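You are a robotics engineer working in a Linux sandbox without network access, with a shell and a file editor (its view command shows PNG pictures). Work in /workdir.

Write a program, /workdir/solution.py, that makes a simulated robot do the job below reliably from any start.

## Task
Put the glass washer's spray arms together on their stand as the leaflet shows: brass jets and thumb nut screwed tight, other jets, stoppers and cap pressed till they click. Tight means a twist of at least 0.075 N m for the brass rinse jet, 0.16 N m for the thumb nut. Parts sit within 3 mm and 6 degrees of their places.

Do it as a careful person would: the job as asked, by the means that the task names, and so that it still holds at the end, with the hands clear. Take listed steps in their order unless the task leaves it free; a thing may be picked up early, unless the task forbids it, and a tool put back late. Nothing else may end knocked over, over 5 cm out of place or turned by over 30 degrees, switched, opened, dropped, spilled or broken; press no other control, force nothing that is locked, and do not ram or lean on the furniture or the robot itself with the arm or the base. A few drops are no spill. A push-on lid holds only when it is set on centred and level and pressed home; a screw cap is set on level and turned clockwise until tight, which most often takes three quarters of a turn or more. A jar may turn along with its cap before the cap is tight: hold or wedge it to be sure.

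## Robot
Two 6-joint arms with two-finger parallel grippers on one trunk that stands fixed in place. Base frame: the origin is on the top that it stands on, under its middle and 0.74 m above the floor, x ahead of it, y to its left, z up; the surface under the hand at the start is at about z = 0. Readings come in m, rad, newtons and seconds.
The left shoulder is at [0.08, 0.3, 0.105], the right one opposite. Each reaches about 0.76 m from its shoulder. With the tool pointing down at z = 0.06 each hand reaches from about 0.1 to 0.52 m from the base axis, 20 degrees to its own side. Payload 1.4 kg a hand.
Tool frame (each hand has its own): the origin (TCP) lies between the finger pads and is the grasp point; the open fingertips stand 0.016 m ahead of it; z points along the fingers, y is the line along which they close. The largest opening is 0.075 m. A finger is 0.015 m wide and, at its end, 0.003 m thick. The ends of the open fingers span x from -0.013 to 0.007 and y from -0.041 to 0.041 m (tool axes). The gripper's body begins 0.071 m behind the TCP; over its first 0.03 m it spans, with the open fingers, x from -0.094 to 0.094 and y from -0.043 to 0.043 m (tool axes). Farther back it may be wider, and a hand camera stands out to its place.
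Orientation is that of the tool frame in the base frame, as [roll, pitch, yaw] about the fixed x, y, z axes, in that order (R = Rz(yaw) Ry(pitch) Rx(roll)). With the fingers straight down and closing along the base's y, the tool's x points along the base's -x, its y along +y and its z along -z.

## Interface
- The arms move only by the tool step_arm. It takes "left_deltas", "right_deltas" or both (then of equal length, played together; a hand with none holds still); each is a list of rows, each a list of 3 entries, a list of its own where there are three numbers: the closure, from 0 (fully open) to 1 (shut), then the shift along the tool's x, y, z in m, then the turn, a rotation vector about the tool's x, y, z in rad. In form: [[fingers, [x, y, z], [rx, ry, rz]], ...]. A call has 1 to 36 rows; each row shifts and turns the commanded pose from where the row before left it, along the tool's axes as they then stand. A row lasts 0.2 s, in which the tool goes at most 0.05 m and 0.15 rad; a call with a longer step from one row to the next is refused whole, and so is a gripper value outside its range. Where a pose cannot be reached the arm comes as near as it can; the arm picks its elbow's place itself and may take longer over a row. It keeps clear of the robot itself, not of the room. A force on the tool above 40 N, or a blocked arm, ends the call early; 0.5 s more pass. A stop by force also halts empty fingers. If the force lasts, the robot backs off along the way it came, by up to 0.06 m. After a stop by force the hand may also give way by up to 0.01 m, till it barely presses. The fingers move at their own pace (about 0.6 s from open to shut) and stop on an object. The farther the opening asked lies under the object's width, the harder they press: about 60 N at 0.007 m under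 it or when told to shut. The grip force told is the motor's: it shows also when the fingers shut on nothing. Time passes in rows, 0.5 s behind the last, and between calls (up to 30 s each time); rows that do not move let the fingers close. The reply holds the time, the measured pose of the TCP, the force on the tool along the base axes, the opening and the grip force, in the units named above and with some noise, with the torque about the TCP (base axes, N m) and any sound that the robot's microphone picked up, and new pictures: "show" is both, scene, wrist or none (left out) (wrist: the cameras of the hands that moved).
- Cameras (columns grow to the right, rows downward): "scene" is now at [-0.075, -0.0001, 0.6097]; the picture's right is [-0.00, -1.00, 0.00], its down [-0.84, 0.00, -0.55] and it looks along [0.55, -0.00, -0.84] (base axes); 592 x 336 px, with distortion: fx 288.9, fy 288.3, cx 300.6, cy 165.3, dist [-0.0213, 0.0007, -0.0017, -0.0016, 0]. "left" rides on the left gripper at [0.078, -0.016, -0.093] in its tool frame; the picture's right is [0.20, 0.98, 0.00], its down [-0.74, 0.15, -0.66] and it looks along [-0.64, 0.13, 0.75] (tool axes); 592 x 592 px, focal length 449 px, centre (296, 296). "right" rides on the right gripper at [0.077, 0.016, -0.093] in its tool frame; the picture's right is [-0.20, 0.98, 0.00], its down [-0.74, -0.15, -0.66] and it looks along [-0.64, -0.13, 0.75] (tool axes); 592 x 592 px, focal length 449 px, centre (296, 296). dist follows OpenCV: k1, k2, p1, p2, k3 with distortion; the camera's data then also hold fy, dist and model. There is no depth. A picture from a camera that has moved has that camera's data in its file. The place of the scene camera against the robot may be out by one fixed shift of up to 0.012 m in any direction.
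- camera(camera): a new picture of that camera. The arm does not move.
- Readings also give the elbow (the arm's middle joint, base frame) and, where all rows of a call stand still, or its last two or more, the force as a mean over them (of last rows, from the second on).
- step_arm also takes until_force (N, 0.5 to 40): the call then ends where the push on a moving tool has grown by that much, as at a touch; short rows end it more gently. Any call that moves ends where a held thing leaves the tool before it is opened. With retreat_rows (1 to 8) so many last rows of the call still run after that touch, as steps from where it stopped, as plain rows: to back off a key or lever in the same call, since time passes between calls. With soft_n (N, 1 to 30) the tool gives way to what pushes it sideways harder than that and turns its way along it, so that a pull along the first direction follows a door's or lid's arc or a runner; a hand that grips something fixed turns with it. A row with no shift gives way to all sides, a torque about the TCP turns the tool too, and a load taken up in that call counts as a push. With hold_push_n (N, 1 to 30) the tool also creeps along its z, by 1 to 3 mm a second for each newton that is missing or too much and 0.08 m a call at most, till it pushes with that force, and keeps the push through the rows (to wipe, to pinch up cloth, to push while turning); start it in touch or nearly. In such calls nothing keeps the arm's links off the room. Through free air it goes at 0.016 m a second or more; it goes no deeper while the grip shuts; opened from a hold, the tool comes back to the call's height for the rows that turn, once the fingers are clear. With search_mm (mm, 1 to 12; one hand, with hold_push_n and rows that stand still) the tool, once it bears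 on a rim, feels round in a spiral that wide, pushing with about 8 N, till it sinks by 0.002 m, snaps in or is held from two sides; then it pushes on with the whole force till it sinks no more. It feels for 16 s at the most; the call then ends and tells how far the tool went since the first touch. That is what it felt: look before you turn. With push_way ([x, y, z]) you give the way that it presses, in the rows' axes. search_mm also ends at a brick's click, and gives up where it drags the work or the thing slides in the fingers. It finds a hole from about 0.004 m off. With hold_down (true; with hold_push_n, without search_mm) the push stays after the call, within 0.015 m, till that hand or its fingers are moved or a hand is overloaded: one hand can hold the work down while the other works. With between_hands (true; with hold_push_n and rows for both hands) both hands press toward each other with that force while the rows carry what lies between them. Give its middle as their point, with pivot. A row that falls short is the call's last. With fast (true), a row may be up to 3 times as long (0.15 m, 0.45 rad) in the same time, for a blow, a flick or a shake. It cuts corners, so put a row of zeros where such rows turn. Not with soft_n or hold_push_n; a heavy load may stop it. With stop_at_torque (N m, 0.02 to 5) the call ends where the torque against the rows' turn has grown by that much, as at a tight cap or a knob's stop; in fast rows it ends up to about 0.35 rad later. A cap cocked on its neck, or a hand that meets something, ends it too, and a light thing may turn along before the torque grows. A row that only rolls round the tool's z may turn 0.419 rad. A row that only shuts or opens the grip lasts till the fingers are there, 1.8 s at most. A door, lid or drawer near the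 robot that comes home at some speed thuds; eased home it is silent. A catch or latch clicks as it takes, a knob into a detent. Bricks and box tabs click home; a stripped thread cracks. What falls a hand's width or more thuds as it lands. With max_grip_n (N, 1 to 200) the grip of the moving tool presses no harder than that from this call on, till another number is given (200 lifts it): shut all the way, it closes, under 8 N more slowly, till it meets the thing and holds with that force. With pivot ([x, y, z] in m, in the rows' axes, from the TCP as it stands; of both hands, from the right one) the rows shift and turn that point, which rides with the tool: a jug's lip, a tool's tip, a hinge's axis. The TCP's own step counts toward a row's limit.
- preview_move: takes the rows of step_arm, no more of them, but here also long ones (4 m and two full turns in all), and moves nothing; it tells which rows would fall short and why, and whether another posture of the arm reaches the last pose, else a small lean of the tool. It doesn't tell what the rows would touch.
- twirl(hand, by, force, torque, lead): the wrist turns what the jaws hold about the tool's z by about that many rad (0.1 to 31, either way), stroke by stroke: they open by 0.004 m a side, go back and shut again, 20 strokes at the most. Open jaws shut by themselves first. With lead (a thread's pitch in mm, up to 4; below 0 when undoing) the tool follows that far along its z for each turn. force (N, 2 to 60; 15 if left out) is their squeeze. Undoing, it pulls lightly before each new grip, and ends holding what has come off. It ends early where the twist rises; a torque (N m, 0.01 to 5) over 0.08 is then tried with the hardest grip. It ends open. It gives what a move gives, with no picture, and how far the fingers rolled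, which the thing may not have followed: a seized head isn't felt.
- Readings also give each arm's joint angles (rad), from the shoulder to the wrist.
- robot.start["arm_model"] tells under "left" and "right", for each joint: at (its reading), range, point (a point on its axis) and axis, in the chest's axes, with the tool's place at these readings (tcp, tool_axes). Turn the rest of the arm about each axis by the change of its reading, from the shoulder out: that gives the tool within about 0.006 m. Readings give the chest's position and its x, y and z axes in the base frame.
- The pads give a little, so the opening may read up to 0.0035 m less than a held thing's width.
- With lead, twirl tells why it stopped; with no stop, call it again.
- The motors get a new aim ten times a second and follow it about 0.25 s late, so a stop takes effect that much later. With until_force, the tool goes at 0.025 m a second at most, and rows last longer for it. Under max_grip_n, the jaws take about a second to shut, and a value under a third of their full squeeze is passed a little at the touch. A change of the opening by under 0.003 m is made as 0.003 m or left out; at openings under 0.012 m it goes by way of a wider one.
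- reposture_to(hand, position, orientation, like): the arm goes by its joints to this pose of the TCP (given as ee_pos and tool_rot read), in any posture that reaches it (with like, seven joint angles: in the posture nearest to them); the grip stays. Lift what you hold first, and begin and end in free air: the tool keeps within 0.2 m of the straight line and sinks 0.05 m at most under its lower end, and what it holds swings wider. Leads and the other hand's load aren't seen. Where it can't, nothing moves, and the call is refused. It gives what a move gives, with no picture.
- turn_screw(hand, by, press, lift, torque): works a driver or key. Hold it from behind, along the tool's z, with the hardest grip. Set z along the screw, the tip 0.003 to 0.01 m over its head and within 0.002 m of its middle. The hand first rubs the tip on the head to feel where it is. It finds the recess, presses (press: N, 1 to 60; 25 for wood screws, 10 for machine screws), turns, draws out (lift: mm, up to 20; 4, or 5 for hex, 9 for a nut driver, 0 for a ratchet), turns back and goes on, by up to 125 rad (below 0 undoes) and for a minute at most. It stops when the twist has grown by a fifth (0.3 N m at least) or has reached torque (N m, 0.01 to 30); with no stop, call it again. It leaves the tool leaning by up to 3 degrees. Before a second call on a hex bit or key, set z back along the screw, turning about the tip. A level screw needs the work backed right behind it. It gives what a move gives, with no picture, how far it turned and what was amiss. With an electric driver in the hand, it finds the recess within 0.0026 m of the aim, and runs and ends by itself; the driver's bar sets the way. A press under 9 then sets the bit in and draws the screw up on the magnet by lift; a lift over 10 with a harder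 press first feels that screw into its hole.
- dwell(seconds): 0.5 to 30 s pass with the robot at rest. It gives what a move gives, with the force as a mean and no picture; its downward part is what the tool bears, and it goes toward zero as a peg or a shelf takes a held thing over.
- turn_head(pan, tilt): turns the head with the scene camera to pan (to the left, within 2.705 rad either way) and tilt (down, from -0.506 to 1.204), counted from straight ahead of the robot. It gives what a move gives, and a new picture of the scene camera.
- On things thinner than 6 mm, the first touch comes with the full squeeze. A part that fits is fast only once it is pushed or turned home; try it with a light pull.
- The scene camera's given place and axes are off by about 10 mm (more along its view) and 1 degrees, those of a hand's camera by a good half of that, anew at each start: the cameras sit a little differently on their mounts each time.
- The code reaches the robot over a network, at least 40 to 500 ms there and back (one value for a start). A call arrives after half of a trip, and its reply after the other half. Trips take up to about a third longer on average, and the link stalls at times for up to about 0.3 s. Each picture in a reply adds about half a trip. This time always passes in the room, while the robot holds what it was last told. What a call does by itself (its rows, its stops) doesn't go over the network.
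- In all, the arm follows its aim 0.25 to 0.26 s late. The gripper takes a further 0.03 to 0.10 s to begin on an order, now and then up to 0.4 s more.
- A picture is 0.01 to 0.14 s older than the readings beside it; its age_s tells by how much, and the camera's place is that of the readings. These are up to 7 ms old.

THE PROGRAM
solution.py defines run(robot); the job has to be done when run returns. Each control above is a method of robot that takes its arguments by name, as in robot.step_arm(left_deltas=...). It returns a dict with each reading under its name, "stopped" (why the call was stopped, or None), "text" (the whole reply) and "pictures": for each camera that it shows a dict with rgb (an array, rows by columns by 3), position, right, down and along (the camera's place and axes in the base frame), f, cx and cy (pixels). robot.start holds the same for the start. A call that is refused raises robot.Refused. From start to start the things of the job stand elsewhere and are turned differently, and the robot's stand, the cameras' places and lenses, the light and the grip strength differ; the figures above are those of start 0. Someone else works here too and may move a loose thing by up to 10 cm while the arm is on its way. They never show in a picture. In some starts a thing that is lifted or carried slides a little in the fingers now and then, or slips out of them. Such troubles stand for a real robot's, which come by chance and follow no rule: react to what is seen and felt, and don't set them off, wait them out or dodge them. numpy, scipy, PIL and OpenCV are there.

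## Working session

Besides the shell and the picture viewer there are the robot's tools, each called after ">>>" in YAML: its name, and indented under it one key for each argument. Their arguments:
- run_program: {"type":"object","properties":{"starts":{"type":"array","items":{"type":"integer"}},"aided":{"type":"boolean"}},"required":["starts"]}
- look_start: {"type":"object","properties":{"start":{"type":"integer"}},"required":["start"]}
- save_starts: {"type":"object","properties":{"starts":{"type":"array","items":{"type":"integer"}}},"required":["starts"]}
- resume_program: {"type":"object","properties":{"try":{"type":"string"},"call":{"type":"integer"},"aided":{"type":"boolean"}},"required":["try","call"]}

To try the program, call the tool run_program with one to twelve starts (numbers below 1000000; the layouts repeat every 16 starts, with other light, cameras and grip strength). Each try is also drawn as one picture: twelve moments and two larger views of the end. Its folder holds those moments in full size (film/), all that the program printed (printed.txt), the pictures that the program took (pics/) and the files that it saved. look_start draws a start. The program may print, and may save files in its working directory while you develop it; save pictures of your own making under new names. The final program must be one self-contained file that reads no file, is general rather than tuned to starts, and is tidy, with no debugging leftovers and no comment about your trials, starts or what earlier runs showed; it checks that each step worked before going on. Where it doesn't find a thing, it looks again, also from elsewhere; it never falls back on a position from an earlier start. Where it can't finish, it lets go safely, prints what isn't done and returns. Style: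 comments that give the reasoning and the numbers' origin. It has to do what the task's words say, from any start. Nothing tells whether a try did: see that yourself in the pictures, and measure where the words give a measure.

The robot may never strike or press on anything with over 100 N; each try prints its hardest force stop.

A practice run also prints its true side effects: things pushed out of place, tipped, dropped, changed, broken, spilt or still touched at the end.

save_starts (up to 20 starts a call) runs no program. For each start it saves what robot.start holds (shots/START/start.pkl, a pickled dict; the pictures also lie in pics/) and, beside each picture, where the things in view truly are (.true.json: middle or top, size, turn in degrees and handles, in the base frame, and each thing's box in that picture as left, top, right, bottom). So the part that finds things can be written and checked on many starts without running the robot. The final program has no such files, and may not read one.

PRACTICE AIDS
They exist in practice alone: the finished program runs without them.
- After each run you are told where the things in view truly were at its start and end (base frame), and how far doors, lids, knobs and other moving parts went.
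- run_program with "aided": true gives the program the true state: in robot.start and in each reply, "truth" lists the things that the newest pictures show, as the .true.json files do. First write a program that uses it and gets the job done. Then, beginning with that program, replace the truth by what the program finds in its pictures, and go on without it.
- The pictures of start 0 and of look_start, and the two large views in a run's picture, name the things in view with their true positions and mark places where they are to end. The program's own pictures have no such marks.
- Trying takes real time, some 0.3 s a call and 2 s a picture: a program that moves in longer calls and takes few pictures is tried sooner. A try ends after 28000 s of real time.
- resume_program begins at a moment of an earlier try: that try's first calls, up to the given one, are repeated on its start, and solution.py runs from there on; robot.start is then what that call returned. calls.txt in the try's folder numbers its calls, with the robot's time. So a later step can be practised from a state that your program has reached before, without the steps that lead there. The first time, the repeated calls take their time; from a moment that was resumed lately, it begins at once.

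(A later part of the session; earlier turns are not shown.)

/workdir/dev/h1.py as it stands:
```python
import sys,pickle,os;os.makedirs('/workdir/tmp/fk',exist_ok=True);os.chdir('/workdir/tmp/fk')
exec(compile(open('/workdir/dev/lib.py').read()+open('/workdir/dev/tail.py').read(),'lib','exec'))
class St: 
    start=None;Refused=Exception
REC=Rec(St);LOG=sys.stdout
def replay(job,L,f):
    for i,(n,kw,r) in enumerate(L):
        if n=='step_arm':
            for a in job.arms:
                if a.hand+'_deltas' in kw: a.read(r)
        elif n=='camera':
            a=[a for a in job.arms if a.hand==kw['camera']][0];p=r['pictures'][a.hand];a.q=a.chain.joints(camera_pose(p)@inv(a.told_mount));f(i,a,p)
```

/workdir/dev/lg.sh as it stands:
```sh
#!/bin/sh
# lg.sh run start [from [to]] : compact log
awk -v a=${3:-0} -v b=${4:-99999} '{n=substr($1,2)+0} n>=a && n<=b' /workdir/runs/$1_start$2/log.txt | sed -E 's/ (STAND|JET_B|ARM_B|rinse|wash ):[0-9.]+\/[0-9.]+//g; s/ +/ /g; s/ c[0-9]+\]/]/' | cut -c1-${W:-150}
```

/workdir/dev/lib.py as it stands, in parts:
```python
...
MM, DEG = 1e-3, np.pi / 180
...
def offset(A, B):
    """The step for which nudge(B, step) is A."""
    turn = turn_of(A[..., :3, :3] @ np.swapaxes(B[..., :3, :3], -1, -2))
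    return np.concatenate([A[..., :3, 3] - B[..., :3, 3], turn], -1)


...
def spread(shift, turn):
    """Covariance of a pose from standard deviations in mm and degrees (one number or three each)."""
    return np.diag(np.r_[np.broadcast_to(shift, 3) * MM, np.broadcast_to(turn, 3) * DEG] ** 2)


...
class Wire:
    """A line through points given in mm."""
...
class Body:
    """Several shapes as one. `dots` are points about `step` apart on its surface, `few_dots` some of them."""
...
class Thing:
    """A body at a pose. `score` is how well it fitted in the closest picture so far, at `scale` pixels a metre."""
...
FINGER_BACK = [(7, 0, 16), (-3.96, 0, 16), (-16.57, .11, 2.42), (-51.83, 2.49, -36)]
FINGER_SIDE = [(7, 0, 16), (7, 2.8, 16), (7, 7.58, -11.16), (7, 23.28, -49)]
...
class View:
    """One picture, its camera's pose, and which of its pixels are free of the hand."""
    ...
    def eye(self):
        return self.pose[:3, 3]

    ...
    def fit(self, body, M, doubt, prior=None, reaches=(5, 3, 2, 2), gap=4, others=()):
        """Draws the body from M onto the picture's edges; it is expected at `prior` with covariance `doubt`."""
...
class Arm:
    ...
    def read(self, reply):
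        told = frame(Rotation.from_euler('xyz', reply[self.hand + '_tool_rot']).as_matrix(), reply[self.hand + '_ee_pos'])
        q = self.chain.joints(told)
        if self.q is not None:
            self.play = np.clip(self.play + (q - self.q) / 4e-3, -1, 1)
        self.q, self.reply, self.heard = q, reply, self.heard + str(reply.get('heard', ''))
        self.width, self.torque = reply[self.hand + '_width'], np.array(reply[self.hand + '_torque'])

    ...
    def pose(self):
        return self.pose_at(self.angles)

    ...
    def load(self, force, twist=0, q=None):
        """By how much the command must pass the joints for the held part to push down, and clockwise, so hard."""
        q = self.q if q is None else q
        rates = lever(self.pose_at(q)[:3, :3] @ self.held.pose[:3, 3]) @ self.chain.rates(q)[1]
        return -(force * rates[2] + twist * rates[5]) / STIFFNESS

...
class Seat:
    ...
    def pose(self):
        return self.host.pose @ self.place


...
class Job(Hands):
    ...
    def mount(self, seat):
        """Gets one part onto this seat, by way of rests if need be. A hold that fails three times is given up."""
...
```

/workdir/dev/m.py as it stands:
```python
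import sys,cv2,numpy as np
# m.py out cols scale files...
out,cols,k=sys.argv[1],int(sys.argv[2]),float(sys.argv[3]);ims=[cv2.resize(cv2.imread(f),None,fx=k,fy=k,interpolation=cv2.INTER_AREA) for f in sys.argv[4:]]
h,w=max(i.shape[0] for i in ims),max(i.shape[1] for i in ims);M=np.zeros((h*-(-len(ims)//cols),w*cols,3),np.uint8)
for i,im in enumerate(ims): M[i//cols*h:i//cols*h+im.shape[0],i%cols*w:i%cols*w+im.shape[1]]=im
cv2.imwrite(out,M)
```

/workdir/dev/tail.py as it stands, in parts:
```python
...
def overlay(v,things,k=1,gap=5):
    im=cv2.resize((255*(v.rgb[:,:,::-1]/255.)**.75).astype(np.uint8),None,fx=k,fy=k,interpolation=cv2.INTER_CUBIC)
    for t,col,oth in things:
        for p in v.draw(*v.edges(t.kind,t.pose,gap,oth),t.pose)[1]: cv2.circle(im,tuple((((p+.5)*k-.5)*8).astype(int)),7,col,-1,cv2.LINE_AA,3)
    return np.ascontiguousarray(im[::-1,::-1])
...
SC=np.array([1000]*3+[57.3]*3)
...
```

```bash
cd /workdir && W=220 dev/lg.sh 032 6 228 312 | grep -v "miss"; W=200 dev/lg.sh 032 6 17 36
```

```text
[228 704s] look r d=[ 0.1 0.1 -0.1 -0. -0. -0. ] HELD 0.53 p[ 5.4 -0.3 19.7] ax[-0.01 -0.02 -1. ]
[229 707s] down [ 0.7 -0.9 3.2 0.1 -0.3 -0.3]
[230 709s] >> heard snap
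[230 709s] pressed 22 1.6 snap
[233 712s] look r d=[-0.1 -0.1 0.1 0. -0. 0.1]
[233 712s] placed z 56.4 0.85
[233 712s] plan blue jet(321,-561,8 t0 s0.00) -0.0 right press
[234 722s] arrived [-0.6 -0.7 -2.4 0. 0.3 0. ]
[235 722s] look r d=[ 0. -1.9 -1.5 0.8 -0.1 -0. ]
[236 731s] at grasp blue jet(322,-567,8 t0 s0.61) [ 1.2 -0.5 1.5 -0. -0.3 0.4]
[237 732s] width 0.0164 57.0
[238 740s] arrived [-1.2 0.8 2. 0.6 0.5 -0.7] cost 0.04 rise 0
[239 740s] look r d=[-0.3 -0. 0.5 0.2 0.1 -0.1] HELD 0.37 p[ 3. -0.1 19. ] ax[-0.06 -0.01 -1. ]
[243 747s] look r d=[ 0.2 -0.6 -0.1 0. -0. 0. ] HELD 0.43 p[ 2.9 -0.2 19. ] ax[-0.06 -0.02 -1. ]
[247 754s] look r d=[ 0.1 -0.2 0. -0. -0. -0. ] HELD 0.47 p[ 2.8 -0.2 19.2] ax[-0.06 -0.03 -1. ]
[250 759s] look r d=[ 0.1 -0.2 0. -0. -0. -0. ] HELD 0.43 p[ 2.6 -0.3 19.4] ax[-0.05 -0.03 -1. ]
[251 763s] down [ 0.2 -0.3 12.4 0.3 -1.1 0.2]
[251 763s] SETBACK the blue jet does not go on
[252 767s] arrived [-0.4 0.7 -1.9 0.1 0.7 0.4] cost 1.30 rise 0
[253 767s] look r d=[-0.3 0.4 -0.7 0. 0. 0.1] HELD 0.47 p[ 2.9 -0.3 19.3] ax[-0.06 -0.03 -1. ]
[259 778s] look r d=[-0.3 0. 0.5 0. 0. -0.1] HELD 0.47 p[ 2.9 -0.3 19.3] ax[-0.06 -0.03 -1. ]
[260 782s] down [-0.8 0. 12.1 0.8 -1. 0.1]
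[261 785s] turned on 36 [-1.7 0.3 12.3 -0. 0.6 -0.8]
[261 785s] SETBACK the blue jet does not go on
[262 789s] arrived [ 0.9 1.1 -1.5 -0.1 0.1 0.3] cost 2.57 rise 0
[263 789s] look r d=[ 0.1 -0.2 -0.4 0. -0.1 -0.1] HELD 0.49 p[ 2.7 -0.4 19.5] ax[-0.06 -0.03 -1. ]
[267 796s] look r d=[-0.3 0.8 0. 0. -0.1 0.1] HELD 0.48 p[ 2.5 -0.4 19.6] ax[-0.05 -0.03 -1. ]
[268 799s] down [ 0.4 1.2 11.4 1.3 -1. 0.1]
[268 799s] SETBACK the blue jet does not go on
[270 806s] look r d=[ 1.3 0.5 1. -0.1 0.1 0. ] HELD 0.52 p[ 2.5 -0.5 19.8] ax[-0.05 -0.03 -1. ]
[271 810s] down [ 0.6 1.5 4. 0.7 -0.6 0.3] cost 0.17 tilt 0
[274 813s] look r d=[-0.6 -0. -0.3 -0. 0.1 0. ] +blue jet(162,80,8 t179 s0.66) -blue jet(163,80,8 t0 s0.00)
[274 813s] plan blue jet(245,-359,15 t1 s0.00) 0.2 right press
[275 827s] arrived [-0.3 -0.3 -1.1 0.2 0.5 0.4]
[276 827s] look r d=[ 0.5 0.5 -0.4 -0. -0.3 0.2]
[277 837s] at grasp blue jet(244,-358,16 t0 s0.86) [ 0.9 -1.3 -0.2 -0.1 0.1 -0. ]
[278 838s] width 0.0161 57.0
[279 843s] arrived [-1. -0.1 -2.7 -0.1 0.2 -0.7] cost 1.17 rise 0
[280 843s] look r d=[ 1. 0.2 0.4 -0. -0.1 -0.2] HELD 0.50 p[ 4.2 -0.1 19.3] ax[-0.15 -0.04 -0.99]
[286 855s] look r d=[ 0.1 -0.7 -1.8 -0.1 -0.1 0. ] HELD 0.54 p[ 4.3 -0.2 19.3] ax[-0.15 -0.04 -0.99]
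[289 860s] look r d=[ 0. 0.1 0.1 -0. -0.1 -0. ] HELD 0.55 p[ 4.4 -0.2 19.1] ax[-0.16 -0.04 -0.99]
[290 863s] down [ 0.3 -0.1 1. 0.1 -0.3 0.1]
[291 865s] >> heard snap
[291 865s] pressed 22 -0.8 snap
[294 868s] look r d=[-0.2 -0. 0.5 -0. 0. 0. ]
[294 868s] placed z 56.3 0.82
[294 868s] plan blue jet(162,80,8 t179 s0.66) 0.7 left rest
[297 892s] arrived [ 0.2 3.7 -6.7 1.6 0.3 0. ]
[298 892s] look l d=[-1.8 3.6 -0.8 0.3 0.1 0.2] 
[298 892s] SETBACK no way is clear
[299 892s] look l d=[ 0. 0. 0.2 0. -0. 0. ] 
[299 892s] plan blue jet(162,80,8 t179 s0.66) 2.2 left rest
[300 915s] arrived [-0.5 2.6 -4. 0.9 0.3 0.1]
[301 915s] look l d=[-0.4 -1.5 -1.5 0. -0.1 -0. ] 
[303 925s] at grasp blue jet(162,80,8 t179 s0.70) [-0.6 1.3 -0.4 0.7 -0.9 -0.1]
[304 926s] width 0.0164 56.7
[307 937s] look l d=[-0.1 1. 0.5 -0.1 -0. 0. ] HELD 0.67 p[6.1 0.1 4.3] ax[-0.51 -0.01 0.86]
[308 940s] down [-3.3 7.8 -3.4 1.7 1.3 0.4] cost 2.00 tilt 110
[311 944s] look l d=[-0. -3. 1. 0.2 0.1 0.1]
[311 944s] plan blue jet(154,2,7 t90 s0.67) 1.0 left rest
[311 944s] SETBACK no way is clear
[312 944s] look l d=[-0. 0.2 0.1 0. 0. 0. ] -stopper(187,-287,18 t0 s0.00)
[312 944s] plan blue jet(154,2,7 t90 s0.67) 1.0 left rest
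[18 70s] plan ring(184,175,12 t0 s0.00) 0.2 right slip
[19 103s] arrived [ 0.6 3.2 0.1 0.8 -0.9 0.1]
[20 103s] look r d=[-3.3 3.1 -1.3 0.1 0. 0.3] +sleeve(178,171,19 t0 s0.49) -ring(184,175,12 t0 s0.00)
[20 103s] SETBACK no ring lies there
[21 103s] look r d=[ 0. 0. -0. 0. -0. 0.]
[21 103s] plan ring(287,134,12 t0 s0.00) 0.2 right slip
[22 125s] arrived [ 0.1 -0.7 -2.5 -0.1 0.2 -0.1]
[23 125s] look r d=[ 2.3 -1.2 0.5 0.1 -0.2 -0.2]
[24 131s] at grasp ring(287,134,12 t0 s0.84) [ 1. 0.5 0.8 0.4 -0. -0. ]
[25 132s] width 0.0 40.5
[25 132s] SETBACK the fingers missed the ring
[28 136s] look r d=[ 0.6 0.1 0. 0. -0.1 0.1] +ring(288,133,9 t19 s0.76)
[28 136s] plan ring(288,133,9 t19 s0.76) 1.4 left slip
[30 160s] arrived [-0.3 -1.2 -0.2 -0.7 0.6 -0.3]
[31 160s] look l d=[ 3.4 -3.1 2.4 -0.1 -0.1 0.5] +ring(287,135,12 t0 s0.77) -ring(287,133,9 t19 s0.76)
[31 160s] SETBACK the ring lies otherwise
[32 160s] look l d=[-0.3 -0.4 0.2 0. -0. 0. ] +ring(347,125,8 t24 s0.58) -ring(351,124,4 t0 s0.00)
[32 160s] plan ring(347,125,8 t24 s0.58) 0.1 right slip
[34 192s] arrived [-1.6 0.4 -1.8 -0.3 0.3 0.2]
[35 192s] look r d=[-1.7 2.5 0.4 -0.2 -0.7 0. ]
```

```bash
cd /workdir && W=200 dev/lg.sh 032 6 428 600 | cut -c1-190
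```

```text
[428 1330s] >> heard snap
[428 1330s] pressed 22 -0.1 snap
[431 1334s] look r d=[ 0.1 -0.1 0.1 0. 0. 0. ]
[431 1334s] placed z 55.5 0.85
[433 1344s] plan stopper(185,-285,18 t0 s0.00) -0.0 right press
[434 1358s] arrived [-0.4 -1.6 0.8 -0.3 -0.3 -0.4]
[435 1358s] look r d=[-0.7 0.5 -0.7 0.1 -0.1 -0.1]
[436 1367s] at grasp stopper(188,-288,18 t0 s0.66) [ 1.4 -1.3 1.3 -0. -0.4 -0. ]
[437 1368s] width 0.0 41.0
[437 1368s] SETBACK the fingers missed the stopper
[439 1370s] look r d=[-0.3 1.2 0.6 -0.1 -0. 0.1] +stopper(120,-340,10 t179 s0.72) +stopper(204,-279,19 t90 s0.60)
[439 1370s] plan stopper(204,-279,19 t90 s0.60) 2.2 left rest
[442 1405s] arrived [ -0.2 -0.4 -13.2 0.7 0.4 0.2]
[443 1405s] look l d=[-3.7 -0.6 -1. -0. 0. -0.3]
[443 1405s] SETBACK no stopper lies there
[444 1405s] look l d=[-0.2 -0.4 -0.1 0. 0. -0. ]
[444 1405s] plan stopper(120,-340,10 t179 s0.72) inf None None
[444 1405s] shove right [ -0. -130. 0.] [-0. -1. 0.] [-0.59 0. -0.81]
[447 1441s] STOPPED step_arm stopped in row 29 (right hand): the arm was blocked (arm near the robot's body); the commanded pose is now the measured one
[448 1442s] SETBACK stopped in row 29 (right hand): the arm was blocked (arm near the robot's body); the commanded pose is now the measured one
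[449 1442s] look r d=[ 0.3 2. -0.8 -0.1 -0. -0. ] 
[449 1442s] plan stopper(119,-340,10 t179 s0.72) inf None None
[449 1442s] shove right [ -0. -130. 0.] [-0. -1. 0.] [-0.59 0. -0.81]
[451 1456s] look r d=[-0.2 0. -0.1 0. -0. -0. ] 
[453 1464s] behind [ 2. -0.4 1.1 -0.5 -0.3 -1.5]
[454 1470s] shoved [-0.8 -0.3 2.1 -0.3 -0.3 -1.2]
[456 1474s] SETBACK the stopper is hard to get at
[457 1474s] look r d=[ 0.1 -0.3 0.1 -0. 0. 0. ] 
[459 1487s] plan stopper(204,-276,18 t0 s0.00) 0.0 right press
[460 1502s] arrived [ 3. -1.8 0.9 -0.6 -0.2 -1.1]
[461 1502s] look r d=[-0.3 0. 0.5 -0. 0.1 -0.1] +stopper(204,-279,18 t90 s0.62) -stopper(204,-276,18 t0 s0.00)
[461 1502s] SETBACK the stopper lies otherwise
[462 1502s] look r d=[ 0.1 0.1 0.1 -0. 0. -0. ]
[462 1502s] plan stopper(204,-279,18 t90 s0.62) 3.6 left rest
[465 1538s] arrived [ -2.6 -1.8 -12.2 0.5 0.1 -0.1]
[466 1538s] look l d=[-0.1 -1.2 -0.9 0. 0. -0. ]
[466 1538s] SETBACK no stopper lies there
[467 1538s] look l d=[-0.3 -0.6 0.2 0.1 -0.1 0.1]
[470 1558s] plan stopper(204,-276,18 t0 s0.00) 0.0 right press
[471 1571s] arrived [ 1.4 -0.9 -0.4 -0.5 0.1 -1.2]
[472 1571s] look r d=[ 0.2 0.1 0.1 -0. -0. -0. ] +stopper(204,-279,18 t90 s0.63) -stopper(204,-276,18 t0 s0.00)
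[472 1571s] SETBACK the stopper lies otherwise
[473 1571s] look r d=[-0.1 0. -0. -0. 0. 0. ]
[473 1571s] plan stopper(204,-279,18 t90 s0.64) 5.1 left rest
[476 1608s] arrived [-2.4 -3.3 -9.4 0.2 0.1 -0.2]
[477 1608s] look l d=[-0.3 -0.1 0.1 0. 0. 0. ]
[477 1608s] SETBACK no stopper lies there
[478 1608s] look l d=[-0.1 -0. 0. 0. 0. 0. ]
[481 1626s] plan stopper(204,-276,18 t0 s0.00) 0.0 right press
[482 1640s] arrived [ 2.1 -0.3 -0.5 -0.2 -0.1 -1. ]
[483 1640s] look r d=[-0.2 -0.1 -0.1 -0. 0. -0. ] +stopper(204,-279,19 t90 s0.65) -stopper(204,-276,18 t0 s0.00)
[483 1640s] SETBACK the stopper lies otherwise
[484 1640s] look r d=[ 0. -0. -0. -0. 0. -0.]
[484 1640s] plan stopper(204,-279,19 t90 s0.65) 6.6 left rest
[487 1678s] arrived [-2.3 -1.9 -9.6 0.5 0.1 -0.2]
[488 1678s] look l d=[ 0.3 0.1 -0.5 0.1 -0. 0. ]
[488 1678s] SETBACK no stopper lies there
[489 1678s] look l d=[ 0.1 0.1 -0.1 0. -0. 0. ]
[492 1696s] plan stopper(204,-276,18 t0 s0.00) 0.0 right press
[493 1710s] arrived [ 1. 0.3 1.3 -0.3 0.1 -0.9]
[494 1710s] look r d=[ 0. -2.1 -1.3 -0. 0. -0. ] +stopper(204,-281,18 t90 s0.61) -stopper(204,-276,18 t0 s0.00)
[494 1710s] SETBACK the stopper lies otherwise
[495 1710s] look r d=[ 0.1 1.5 0.5 -0.1 0. -0. ]
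[495 1710s] plan stopper(204,-279,18 t90 s0.61) 8.2 left rest
[495 1710s] shove right [-35. 20. 0.] [-0.87 0.5 0. ] [ 0. 0. -1.]
[497 1741s] look r d=[-0. 0.2 0.2 -0.1 -0. 0.3]
[499 1754s] behind [ 1.6 0.1 -0.1 -0.1 -0.1 -0.3]
[500 1758s] shoved [-0.3 1.1 0.2 0. 0.2 -0.7]
[502 1761s] SETBACK the stopper is hard to get at
[503 1761s] look r d=[-0.3 1. -0. 0. -0.1 0. ] +stopper(190,-218,11 t90 s0.63)
[503 1761s] plan stopper(190,-218,11 t90 s0.63) 1.0 right rest
[504 1781s] arrived [ 4.9 -0.2 -1.9 -0.6 -0.6 -0.6]
[505 1781s] look r d=[ 0.5 0.6 0.8 0.1 0.1 -0. ]
[507 1792s] at grasp stopper(191,-218,11 t90 s0.63) [-1.4 -0.4 -1.3 -0.2 1. -0.2]
[508 1793s] width 0.0206 57.0
[511 1804s] look r d=[-0.4 1.1 -0.4 -0.1 -0. -0. ] HELD 0.41 p[11.9 -0.1 2. ] ax[-0.94 -0.09 0.34]
[512 1807s] down [ 6.7 -1.4 -4.1 -0.2 -0.2 -0.3] cost 0.30 tilt 91
[515 1811s] look r d=[-0.2 0.5 0.6 0. -0. -0. ] 
[515 1811s] plan stopper(155,78,10 t90 s0.66) 0.0 right rest
[515 1811s] SETBACK no way is clear
[516 1811s] look r d=[-0. 0.1 0.1 0. -0. 0. ] 
[516 1811s] plan stopper(155,78,10 t90 s0.68) 0.0 right rest
[517 1838s] arrived [ 7.4 -1. -0.1 -0.3 -0.8 -0.4]
[518 1838s] look r d=[ 0.1 -0.5 -0.2 -0.1 0. -0. ] 
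[522 1851s] at grasp stopper(155,78,10 t89 s0.70) [-1.1 -0.3 -1.4 -0.1 1.1 0.1]
[523 1852s] width 0.0203 56.9
[525 1857s] look r d=[-0.1 0.1 -0.1 0. -0. 0. ] HELD 0.40 p[18.1 -0.1 6.5] ax[-0.99 -0.08 0.07]
[526 1860s] down [ 1.7 -0. -2.6 -0.3 -0.1 -0. ] cost 0.00 tilt 93
[529 1864s] look r d=[ 0. 0.3 0. -0. 0. -0. ] 
[529 1864s] plan stopper(152,3,10 t90 s0.57) 2.3 right rest
[530 1875s] arrived [ 3.1 -1.6 1.7 -0.7 -0.2 -0.1]
[531 1875s] look r d=[ 0.5 0.5 -0.6 0.1 -0. 0. ]
[534 1883s] at grasp stopper(152,3,10 t89 s0.67) [-0.1 -0.3 -0.7 0. 0.9 -0.3]
[535 1884s] width 0.0199 57.4
[537 1891s] look r d=[-0.4 0. -0.6 -0.1 -0. 0.1] HELD 0.48 p[16.4 -0. 18.1] ax[-0.86 0.03 -0.51]
[538 1894s] down [-0.9 -4.8 -1.6 -0.8 -0. 0.2] cost 2.23 tilt 9
[541 1898s] look r d=[ 0.1 0.4 0.2 -0. -0. -0.1]
[541 1898s] plan stopper(158,82,10 t0 s0.65) 0.0 right press
[542 1909s] arrived [ 1.7 3.7 -2.3 0.5 -0.3 0.3]
[543 1909s] look r d=[ 0.6 -0.8 0.4 0.1 0.1 -0.2]
[544 1915s] at grasp stopper(158,83,10 t0 s0.65) [ 1. -0.5 1.1 -0.1 -0.3 0.1]
[545 1916s] width 0.0 42.4
[545 1916s] SETBACK the fingers missed the stopper
[548 1919s] look r d=[ 0.2 -0. 0.2 -0. 0. -0. ] +stopper(177,77,10 t90 s0.54)
[548 1919s] plan stopper(177,77,10 t90 s0.54) 0.9 right press
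[549 1935s] arrived [-2.1 3.5 0.2 0.7 -0.3 0.4]
[550 1935s] look r d=[-0.8 -0.3 0.6 0.2 0. 0.1] 
[551 1940s] at grasp stopper(177,77,10 t90 s0.58) [-0.9 0.1 1.1 -0. -0.1 0.1]
[552 1941s] width 0.0203 57.2
[554 1953s] arrived [-1.3 3.2 0.4 -0.7 -1.1 0.4] cost 3.46 rise 0
[555 1953s] look r d=[ 0.6 1. 1.4 -0.4 -0.3 -0. ] HELD 0.66 p[-9.2 -0. 22.7] ax[ 0.76 -0.06 -0.65]
[561 1964s] look r d=[-0.2 0.8 -1.1 -0.1 -0. 0. ] HELD 0.69 p[-8.9 -0.1 22.4] ax[ 0.76 -0.06 -0.65]
[561 1964s] miss [0.2 0.53] 4.5
[562 1968s] down [-0.4 1.5 2. -0.1 0. -0.5]
[563 1971s] pressed 22 2.0 
[564 1974s] pressed 30 0.2 
[565 1976s] >> heard snap
[565 1976s] pressed 36 -2.0 snap
[568 1980s] look r d=[ 0.1 -0.7 -0.3 0.1 -0.1 -0. ]
[568 1980s] placed z 47.1 0.88
[572 1999s] look r d=[-0.2 -0.1 0.7 -0. 0.5 -0.1]
[574 2009s] look r d=[ 0.7 0.2 -0.3 -0.1 -0. -0.1]
[576 2018s] look r d=[-0.2 -0.1 0.2 0.1 0.1 0. ]
[578 2033s] look r d=[ 0.6 -0.6 -0. -0. 0. -0.1]
[580 2046s] look r d=[-1. -0.6 0. 0.1 0.1 0.1]
[582 2055s] look r d=[ 0.1 0.1 0.2 0.1 -0. 0.1] -sleeve(206,-124,18 t0 s0.00)
[584 2064s] look r d=[-0.1 -1.1 -0.1 -0. 0.3 -0.1] -sleeve(461,-589,10 t0 s0.00)
[586 2071s] look r d=[-0. -0.2 0.1 -0.2 -0.1 0. ] +thumb nut(225,-531,14 t0 s0.43) +stopper(115,-364,10 t179 s0.80) -thumb nut(225,-531,14 t0 s0.00)
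[586 2071s] plan stopper(115,-364,10 t179 s0.80) inf None None
[586 2071s] shove right [ -0. -100. 0.] [-0. -1. 0.] [-0.59 0. -0.81]
[587 2084s] >> right hand out of reach, approached as far as the arm can row 11 (row 11: the arm would meet the robot's body; short by 0.009 m and 0.07 rad)
[588 2085s] SETBACK right hand out of reach, approached as far as the arm can
[589 2085s] look r d=[-0.1 -0.4 -0.4 0. 0.1 -0.1] 
[589 2085s] plan stopper(114,-364,10 t179 s0.81) inf None None
[589 2085s] shove right [ 36. 135. 0.] [0.26 0.97 0. ] [-0.44 0.12 -0.89]
[590 2100s] >> right hand out of reach, approached as far as the arm can row 22 (row 22: the arm would meet the robot's body; short by 0.001 m and 0.07 rad)
[590 2100s] SETBACK right hand out of reach, approached as far as the arm can
[591 2100s] look r d=[ 1.1 0. -0.5 -0. -0.1 0.1]
[591 2100s] plan stopper(114,-364,10 t179 s0.81) inf None None
[591 2100s] shove right [ -0. -100. 0.] [-0. -1. 0.] [-0.59 0. -0.81]
[592 2111s] >> right hand out of reach, approached as far as the arm can row 1 (row 1: the arm would meet the robot's body; short by 0.008 m and 0.052 rad)
[592 2111s] SETBACK right hand out of reach, approached as far as the arm can
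[593 2111s] look r d=[ 0.1 -0.1 -0.1 -0. -0. 0. ]
[593 2111s] plan stopper(114,-364,10 t179 s0.81) inf None None
[593 2111s] shove right [ 36. 135. 0.] [0.26 0.97 0. ] [-0.44 0.12 -0.89]
[594 2121s] >> right hand out of reach, approached as far as the arm can row 1 (row 1: the arm would meet the robot's body; short by 0.006 m and 0.017 rad)
[594 2121s] SETBACK right hand out of reach, approached as far as the arm can
[595 2121s] look r d=[ 0. -0.1 -0.1 -0. -0. 0. ]
[595 2121s] plan stopper(114,-364,10 t179 s0.81) inf None None
[595 2121s] shove right [ 36. 135. 0.] [0.26 0.97 0. ] [-0.44 0.12 -0.89]
[596 2131s] >> right hand out of reach, approached as far as the arm can row 1 (row 1: the arm would meet the robot's body; short by 0.006 m and 0.017 rad)
[596 2131s] SETBACK right hand out of reach, approached as far as the arm can
[597 2131s] look r d=[ 0. -0.1 -0. -0. -0. -0. ]
[597 2131s] plan stopper(114,-364,10 t179 s0.81) inf None None
[597 2131s] shove right [ -0. -100. 0.] [-0. -1. 0.] [-0.59 0. -0.81]
[598 2141s] >> right hand out of reach, approached as far as the arm can row 1 (row 1: the arm would meet the robot's body; short by 0.008 m and 0.052 rad)
[598 2141s] SETBACK right hand out of reach, approached as far as the arm can
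[599 2141s] look r d=[ 0. -0. -0. -0. -0. -0.]
[599 2141s] plan stopper(114,-364,10 t179 s0.81) inf None None
[599 2141s] shove right [ 36. 135. 0.] [0.26 0.97 0. ] [-0.44 0.12 -0.89]
[600 2152s] >> right hand out of reach, approached as far as the arm can row 1 (row 1: the arm would meet the robot's body; short by 0.006 m and 0.017 rad)
[600 2152s] SETBACK right hand out of reach, approached as far as the arm can
```

```bash
cd /workdir && cat > dev/k31.py <<'E'
exec(open('/workdir/dev/h1.py').read())
import glob
for run in ['032_start6','032_start3','032_start4','032_start8','027_start0']:
  job=load(glob.glob('/workdir/runs/%s/ck_*wash_arm.pkl'%run)[0]);S,L=pickle.load(open('/workdir/runs/%s/log.pkl'%run,'rb'))
  for a in job.arms: print(run,a.hand,(a.mount[:3,3]*1000).round(1),(offset(a.mount,a.told_mount)*SC).round(1))
  if run=='032_start6':
    for n in (23,24,25,435,436,437,543,544,545):
      r=L[n-1][2]
      if 'right_tool_rot' in r:
        R=Rotation.from_euler('xyz',r['right_tool_rot']).as_matrix();print(n,r['right_ee_pos'],R[:,0].round(2),R[:,2].round(2),r['right_width'],r['right_wrist_force'])
E
python3 dev/k31.py; cd runs/032_start6; python3 /workdir/dev/m.py /workdir/tmp/a.png 3 0.6 v023.jpg v435.jpg v543.jpg v028.jpg v439.jpg v548.jpg
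```

```text
032_start6 right [ 75.5  21.4 -97.5] [-2.2  5.5 -3.9  0.3 -0.2 -0.6]
032_start6 left [ 78.3 -17.5 -88.8] [ 1.3 -1.7  4.9 -0.2 -0.2 -0. ]
24 [0.2906, 0.1363, 0.0408] [-0.66  0.67  0.35] [-0.23  0.26 -0.94] 0.0441 [1.1, -0.3, 0.0]
25 [0.291, 0.1361, 0.0408] [-0.66  0.67  0.35] [-0.23  0.26 -0.94] 0.0 [0.6, 0.4, 0.2]
436 [0.1935, -0.2879, 0.0441] [-0.49  0.87 -0.03] [ 0.01 -0.03 -1.  ] 0.0343 [0.3, -0.1, 0.1]
437 [0.1977, -0.2872, 0.0475] [-0.49  0.87 -0.03] [ 0.03 -0.02 -1.  ] 0.0 [0.0, 1.7, 0.6]
544 [0.1586, 0.084, 0.0408] [-0.27 -0.96 -0.04] [ 0.01  0.04 -1.  ] 0.035 [-1.0, -2.3, -0.9]
545 [0.1597, 0.0848, 0.0475] [-0.27 -0.96 -0.05] [ 0.01  0.05 -1.  ] 0.0 [-0.2, -0.3, -0.3]
032_start3 right [ 74.6  13.  -88.5] [-2.6 -2.5  5.2  0.3 -0.  -0.4]
032_start3 left [ 75.5 -21.6 -90.9] [-2.6 -5.3  3.   0.3  0.2  0.2]
032_start4 right [ 74.7  14.4 -92.3] [-2.7 -1.4  1.6  0.1  0.1 -0.1]
032_start4 left [ 83.5 -15.7 -96.2] [ 5.8 -0.6 -2.5 -0.2  0.3  0.4]
032_start8 right [ 80.6  20.9 -97.4] [ 3.1  4.7 -3.4  0.3  0.4 -0.5]
032_start8 left [ 76.5 -20.3 -90.4] [-0.6 -3.9  3.3 -0.1  0.2  0.5]
027_start0 right [ 78.5  17.1 -96.1] [ 0.9  1.2 -2.4  0.1 -0.1  0. ]
027_start0 left [ 82.2 -15.1 -96.5] [ 4.1  0.8 -2.5  0.2  0.1  0.1]
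```

View /workdir/tmp/a.png

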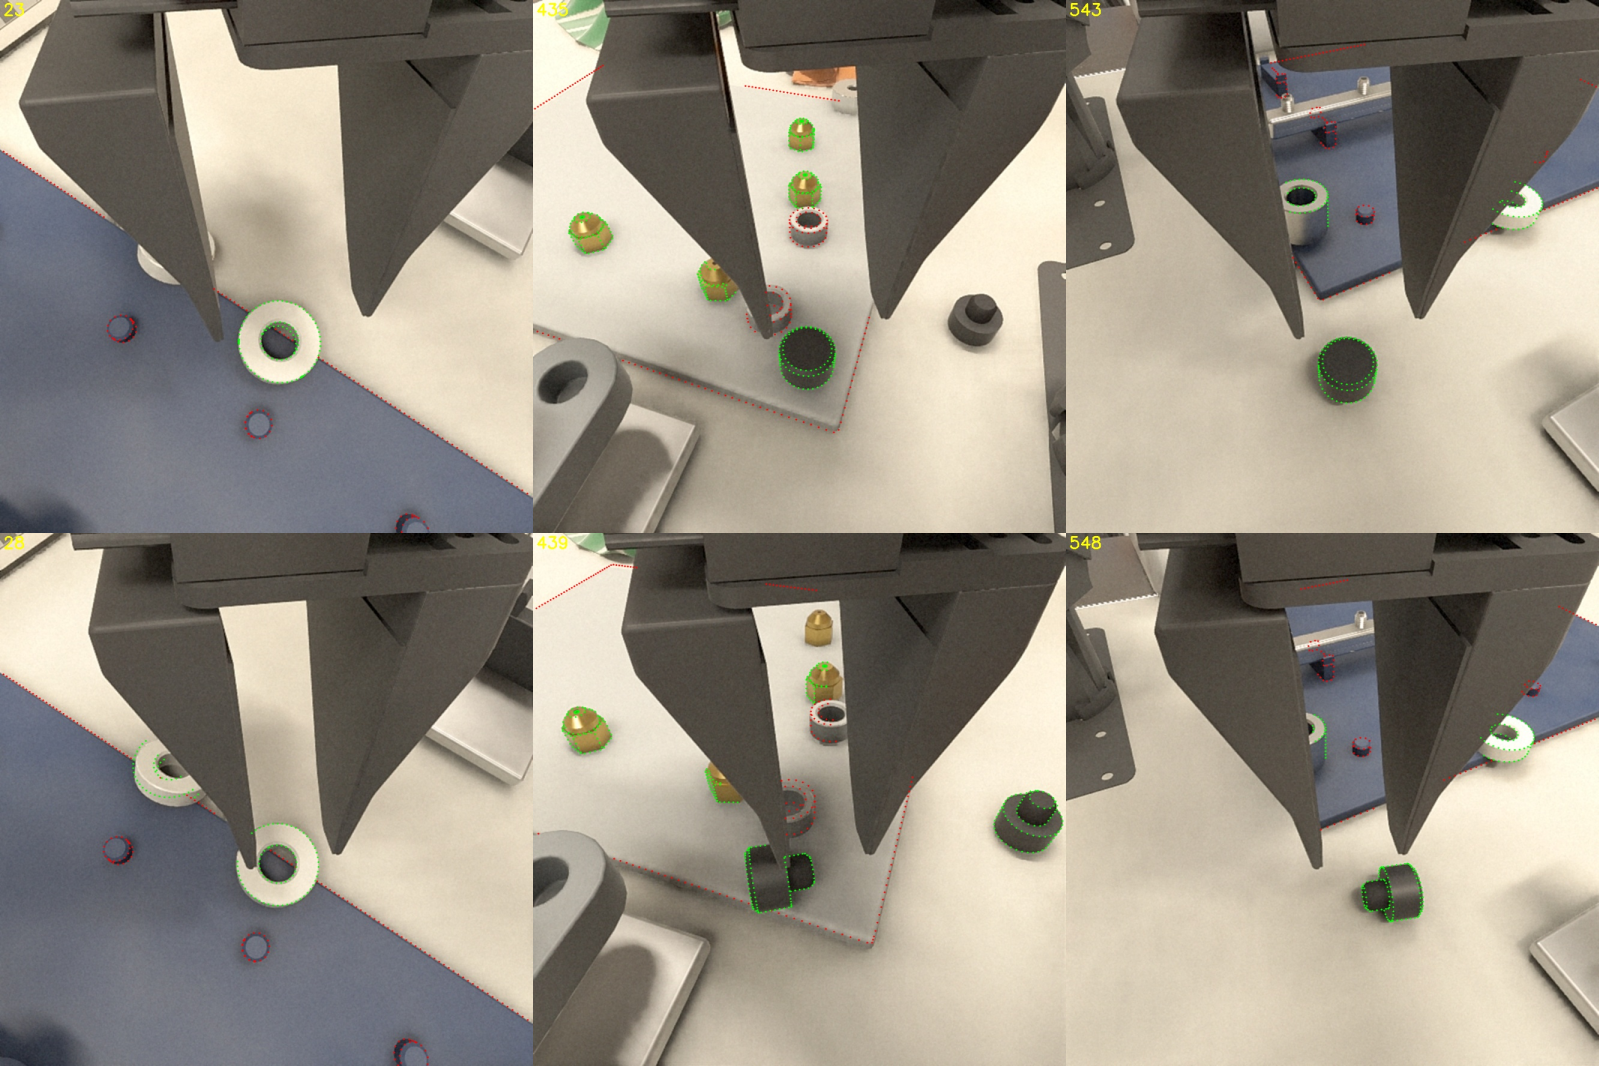

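```bash
cd /workdir && cat > dev/k31.py <<'E'
exec(open('/workdir/dev/h1.py').read())
import glob
S,L=pickle.load(open('/workdir/runs/032_start6/log.pkl','rb'))
for n in (25,437,545,237,278,508,552):
    k=L[n-1][1];rows=k.get('right_deltas');print(n,[(round(r[0],2),(np.array(r[1])*1000).round(1).tolist()) for r in rows],L[n-1][2]['time']-L[n-2][2]['time'])
for run in ['032_start6','032_start3','032_start4','032_start8']:
  S,L=pickle.load(open('/workdir/runs/%s/log.pkl'%run,'rb'));out=[]
  for i,(n,k,r) in enumerate(L):
    if n=='step_arm' and k.get('max_grip_n')==200:
      h='right' if 'right_deltas' in k else 'left';rows=k[h+'_deltas']
      if rows[-1][0]==1:
        prev=[x[2] for x in L[:i] if h+'_ee_pos' in x[2]][-1];out.append('%d:%d/%.1f'%(i+1,len(rows),1000*(r[h+'_ee_pos'][2]-prev[h+'_ee_pos'][2])))
  print(run,' '.join(out))
M=pickle.load(open('/workdir/runs/032_start6/moves.pkl','rb'))
for n,h,q,a,b in M:
  if h=='right' and (20<n<30 or 430<n<440 or 540<n<546): print(n,(b*1000).round(),((q[-1]-a)*1000).round())
E
python3 dev/k31.py
```

```text
25 [(1.0, [0.0, 0.0, 0.0])] 1.299999999999983
437 [(1.0, [0.0, 0.0, 0.0])] 1.199999999999818
545 [(1.0, [0.0, 0.0, 0.0])] 1.1000000000001364
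237 [(1.0, [0.0, 0.0, 0.0])] 1.2000000000000455
278 [(1.0, [0.0, 0.0, 0.0])] 1.099999999999909
508 [(1.0, [0.0, 0.0, 0.0])] 1.1000000000001364
552 [(1.0, [0.0, 0.0, 0.0])] 1.400000000000091
032_start6 25:1/0.0 38:1/-0.1 57:1/0.5 134:1/0.0 202:1/0.1 221:1/0.2 237:1/0.0 278:1/0.0 304:3/0.0 317:1/0.0 328:1/0.1 338:1/0.1 354:1/0.1 376:1/0.2 395:1/0.1 407:1/0.0 419:1/0.1 437:1/3.4 508:1/0.0 523:1/0.1 535:1/0.0 545:1/6.7 552:1/0.1
032_start3 22:1/0.1 47:1/0.4 65:1/-0.2 80:1/0.1 98:1/0.1 120:1/0.0 160:1/0.1 170:1/0.0 185:1/0.0 202:1/0.1 220:1/0.0 269:1/0.0 280:1/-0.1 292:1/0.1 310:1/0.1 334:1/0.9 351:1/0.2 371:1/0.1 426:1/-0.1 480:1/0.0 551:1/0.0 601:1/0.0 614:1/0.1 687:3/0.1
032_start4 39:1/0.2 62:1/-0.2 87:1/0.0 100:1/0.1 127:1/0.0 139:1/0.0 153:1/0.5 164:1/0.0 181:1/0.1 192:1/0.2 206:3/0.4 218:1/0.0 238:1/0.1 264:1/0.1 275:1/0.1 288:1/-0.1 308:1/0.0 338:1/0.1 359:1/0.1 380:1/0.2 403:1/0.0 422:1/0.0 522:1/0.0 572:1/0.1 701:3/-0.1 712:3/0.0 772:1/0.2 799:3/0.5 811:1/-0.1 913:1/0.0
032_start8 22:1/0.1 40:1/-0.1 62:1/0.1 81:1/0.1 95:1/0.0 111:1/0.0 126:1/0.1 141:1/-0.1 158:1/0.0 189:1/0.1 201:1/0.1 212:1/0.2 235:1/0.1 249:1/0.1 280:1/0.0 300:1/-0.1 318:1/0.1 368:1/0.4 426:1/0.1 522:1/0.0 574:3/0.2 591:1/-0.4 672:1/0.0
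22 [-1.  0. -5.  4. -3. -2.] [ 1. -2. -7.  5.  1.  0.]
24 [-0.  0. -6.  5. -3. -2.] [ 2.  1. -3.  7.  5.  2.]
27 [ 0.  0. -7.  6. -2. -1.] [-1. -4.  7. -9. -1. -0.]
29 [ 0. -1. -5.  4. -2. -1.] [ 1.  0.  1. -2. -3. 13.]
432 [-2.  1. -9.  7.  1. -0.] [  3.  -8.  15. -12.  -0.   3.]
434 [-2. -1. -7.  5.  1.  0.] [ 6.  8.  0. -3. -5. -1.]
436 [-1.  1. -7.  4.  0. -0.] [7. 1. 3. 2. 0. 7.]
542 [ 30. -15.  15.  -6.  -4.   0.] [ 0. -8.  5. 13. -2.  5.]
544 [ 30. -17.  16.  -4.  -5.   1.] [ 0.  2. -1. -0. -6.  1.]
```

```bash
cd /workdir && cat > dev/k31.py <<'E'
exec(open('/workdir/dev/h1.py').read())
import glob
ims=[]
for run in ['032_start6','032_start8','032_start3','032_start4']:
  job=load(glob.glob('/workdir/runs/%s/ck_*wash_arm.pkl'%run)[0]);S,L=pickle.load(open('/workdir/runs/%s/log.pkl'%run,'rb'))
  for a in job.arms:
    w=None;res=[]
    for i,(n,k,r) in enumerate(L):
      if a.hand+'_width' in r: w=r[a.hand+'_width']
      if n=='camera' and k['camera']==a.hand and len(res)<40 and i%2:
        v=View(r['pictures'][a.hand]);v.pose=a.mount
        wires=Body([Wire((np.array(line)+[0,w/2/MM,0])*[1,side,1]) for line in (FINGER_SIDE,FINGER_BACK) for side in (1,-1)])
        f=v.fit(wires,np.eye(4),spread(4,.01),reaches=(5,3,2,2))
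        if f.score>.45: res.append((w*1000,f.score,*(f.pose[:3,3]*1000)))
    res=np.array(res)
    for lo,hi in (0,25),(25,40),(40,60),(60,80):
      s=res[(res[:,0]>lo)&(res[:,0]<hi)]
      if len(s): print(run,a.hand,len(s),np.median(s,0).round(2),s[:,2:].std(0).round(1))
    if a.hand=='right' and len(ims)<2:
      v=View(S['pictures'][a.hand]);v.pose=a.mount;w=S[a.hand+'_width']
      wires=Body([Wire((np.array(line)+[0,w/2/MM,0])*[1,side,1]) for line in (FINGER_SIDE,FINGER_BACK) for side in (1,-1)])
      ims.append(overlay(v,[(Thing(wires,np.eye(4)),(0,255,255),[])],1.5,8)[:650])
cv2.imwrite('/workdir/tmp/a.png',np.hstack(ims))
E
python3 dev/k31.py
```

```text
032_start6 right 6 [74.5   0.47  0.39 -0.08 -0.46] [0.2 0.  0.5]
032_start6 left 7 [34.3   0.53 -0.18  0.14  0.26] [0.2 0.1 0.3]
032_start6 left 17 [41.3   0.75 -0.07  0.07  0.13] [0.2 0.  0.3]
032_start8 right 13 [16.8   0.59 -0.22  0.03  0.27] [0.3 0.1 0.4]
032_start8 right 19 [29.6   0.8   0.02  0.02  0.01] [0.4 0.1 0.7]
032_start8 right 5 [44.1   0.83  0.02  0.    0.03] [0.1 0.  0.2]
032_start8 right 3 [75.    0.86  0.01 -0.01 -0.  ] [0. 0. 0.]
032_start8 left 1 [23.9   0.81  0.56 -0.22 -0.81] [0. 0. 0.]
032_start8 left 5 [29.8   0.78  0.16 -0.11 -0.26] [0.3 0.1 0.4]
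032_start8 left 4 [41.2   0.73 -0.22  0.05  0.45] [0.2 0.  0.3]
032_start3 right 13 [16.9   0.76 -0.38  0.01  0.57] [0.4 0.1 0.6]
032_start3 right 20 [30.05  0.87 -0.16  0.06  0.16] [0.2 0.  0.3]
032_start3 right 3 [43.9   0.9  -0.19  0.02  0.27] [0.1 0.  0.1]
032_start3 right 4 [74.9   0.87  0.03 -0.01 -0.06] [0.  0.  0.2]
032_start3 left 5 [33.8   0.83  0.24 -0.11 -0.34] [0.2 0.1 0.4]
032_start3 left 3 [43.7   0.77 -0.09  0.02  0.25] [0.2 0.  0.3]
032_start4 right 14 [16.6   0.75 -0.81 -0.23  1.54] [0.6 0.1 0.9]
032_start4 right 23 [28.8   0.89 -0.04 -0.02  0.15] [0.3 0.1 0.4]
032_start4 right 3 [74.9   0.84  0.02 -0.01 -0.02] [0. 0. 0.]
032_start4 left 2 [16.75  0.57 -0.08 -0.08  0.21] [0.3 0.  0.4]
032_start4 left 6 [28.25  0.8  -0.1  -0.02  0.26] [0.3 0.1 0.4]
032_start4 left 8 [41.75  0.78 -0.07  0.    0.19] [0.3 0.1 0.4]
032_start4 left 5 [74.9   0.83 -0.    0.02  0.09] [0.  0.  0.1]
```

View /workdir/tmp/a.png

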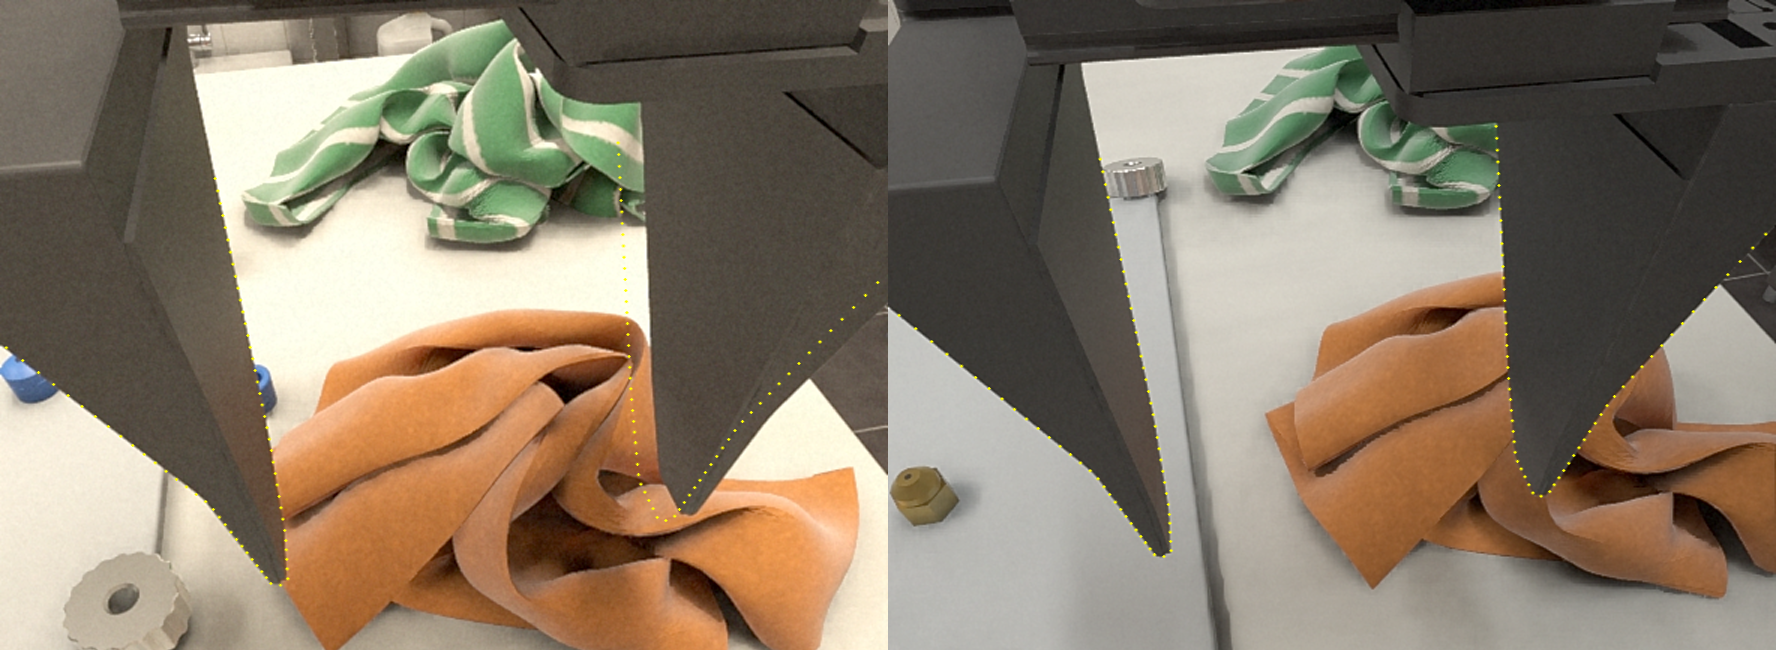

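```bash
cd /workdir && ls shots | tr '\n' ' '; nproc
```

```text
0 1 10 11 12 13 14 15 2 3 4 5 6 7 8 9 2
```

>>> save_starts:
  starts: [900,901,902,903,904,905,906,907,908,909,910,911,912,913,914,915,916,917,918,919]

```text
shots/900: start.pkl, pics/000_scene.true.json, pics/000_right.true.json, pics/000_left.true.json
shots/901: start.pkl, pics/000_scene.true.json, pics/000_right.true.json, pics/000_left.true.json
shots/902: start.pkl, pics/000_scene.true.json, pics/000_right.true.json, pics/000_left.true.json
shots/903: start.pkl, pics/000_scene.true.json, pics/000_right.true.json, pics/000_left.true.json
shots/904: start.pkl, pics/000_scene.true.json, pics/000_right.true.json, pics/000_left.true.json
shots/905: start.pkl, pics/000_scene.true.json, pics/000_right.true.json, pics/000_left.true.json
shots/906: start.pkl, pics/000_scene.true.json, pics/000_right.true.json, pics/000_left.true.json
shots/907: start.pkl, pics/000_scene.true.json, pics/000_right.true.json, pics/000_left.true.json
shots/908: start.pkl, pics/000_scene.true.json, pics/000_right.true.json, pics/000_left.true.json
shots/909: start.pkl, pics/000_scene.true.json, pics/000_right.true.json, pics/000_left.true.json
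shots/910: start.pkl, pics/000_scene.true.json, pics/000_right.true.json, pics/000_left.true.json
shots/911: start.pkl, pics/000_scene.true.json, pics/000_right.true.json, pics/000_left.true.json
shots/912: start.pkl, pics/000_scene.true.json, pics/000_right.true.json, pics/000_left.true.json
shots/913: start.pkl, pics/000_scene.true.json, pics/000_right.true.json, pics/000_left.true.json
shots/914: start.pkl, pics/000_scene.true.json, pics/000_right.true.json, pics/000_left.true.json
shots/915: start.pkl, pics/000_scene.true.json, pics/000_right.true.json, pics/000_left.true.json
shots/916: start.pkl, pics/000_scene.true.json, pics/000_right.true.json, pics/000_left.true.json
shots/917: start.pkl, pics/000_scene.true.json, pics/000_right.true.json, pics/000_left.true.json
shots/918: start.pkl, pics/000_scene.true.json, pics/000_right.true.json, pics/000_left.true.json
shots/919: start.pkl, pics/000_scene.true.json, pics/000_right.true.json, pics/000_left.true.json
```

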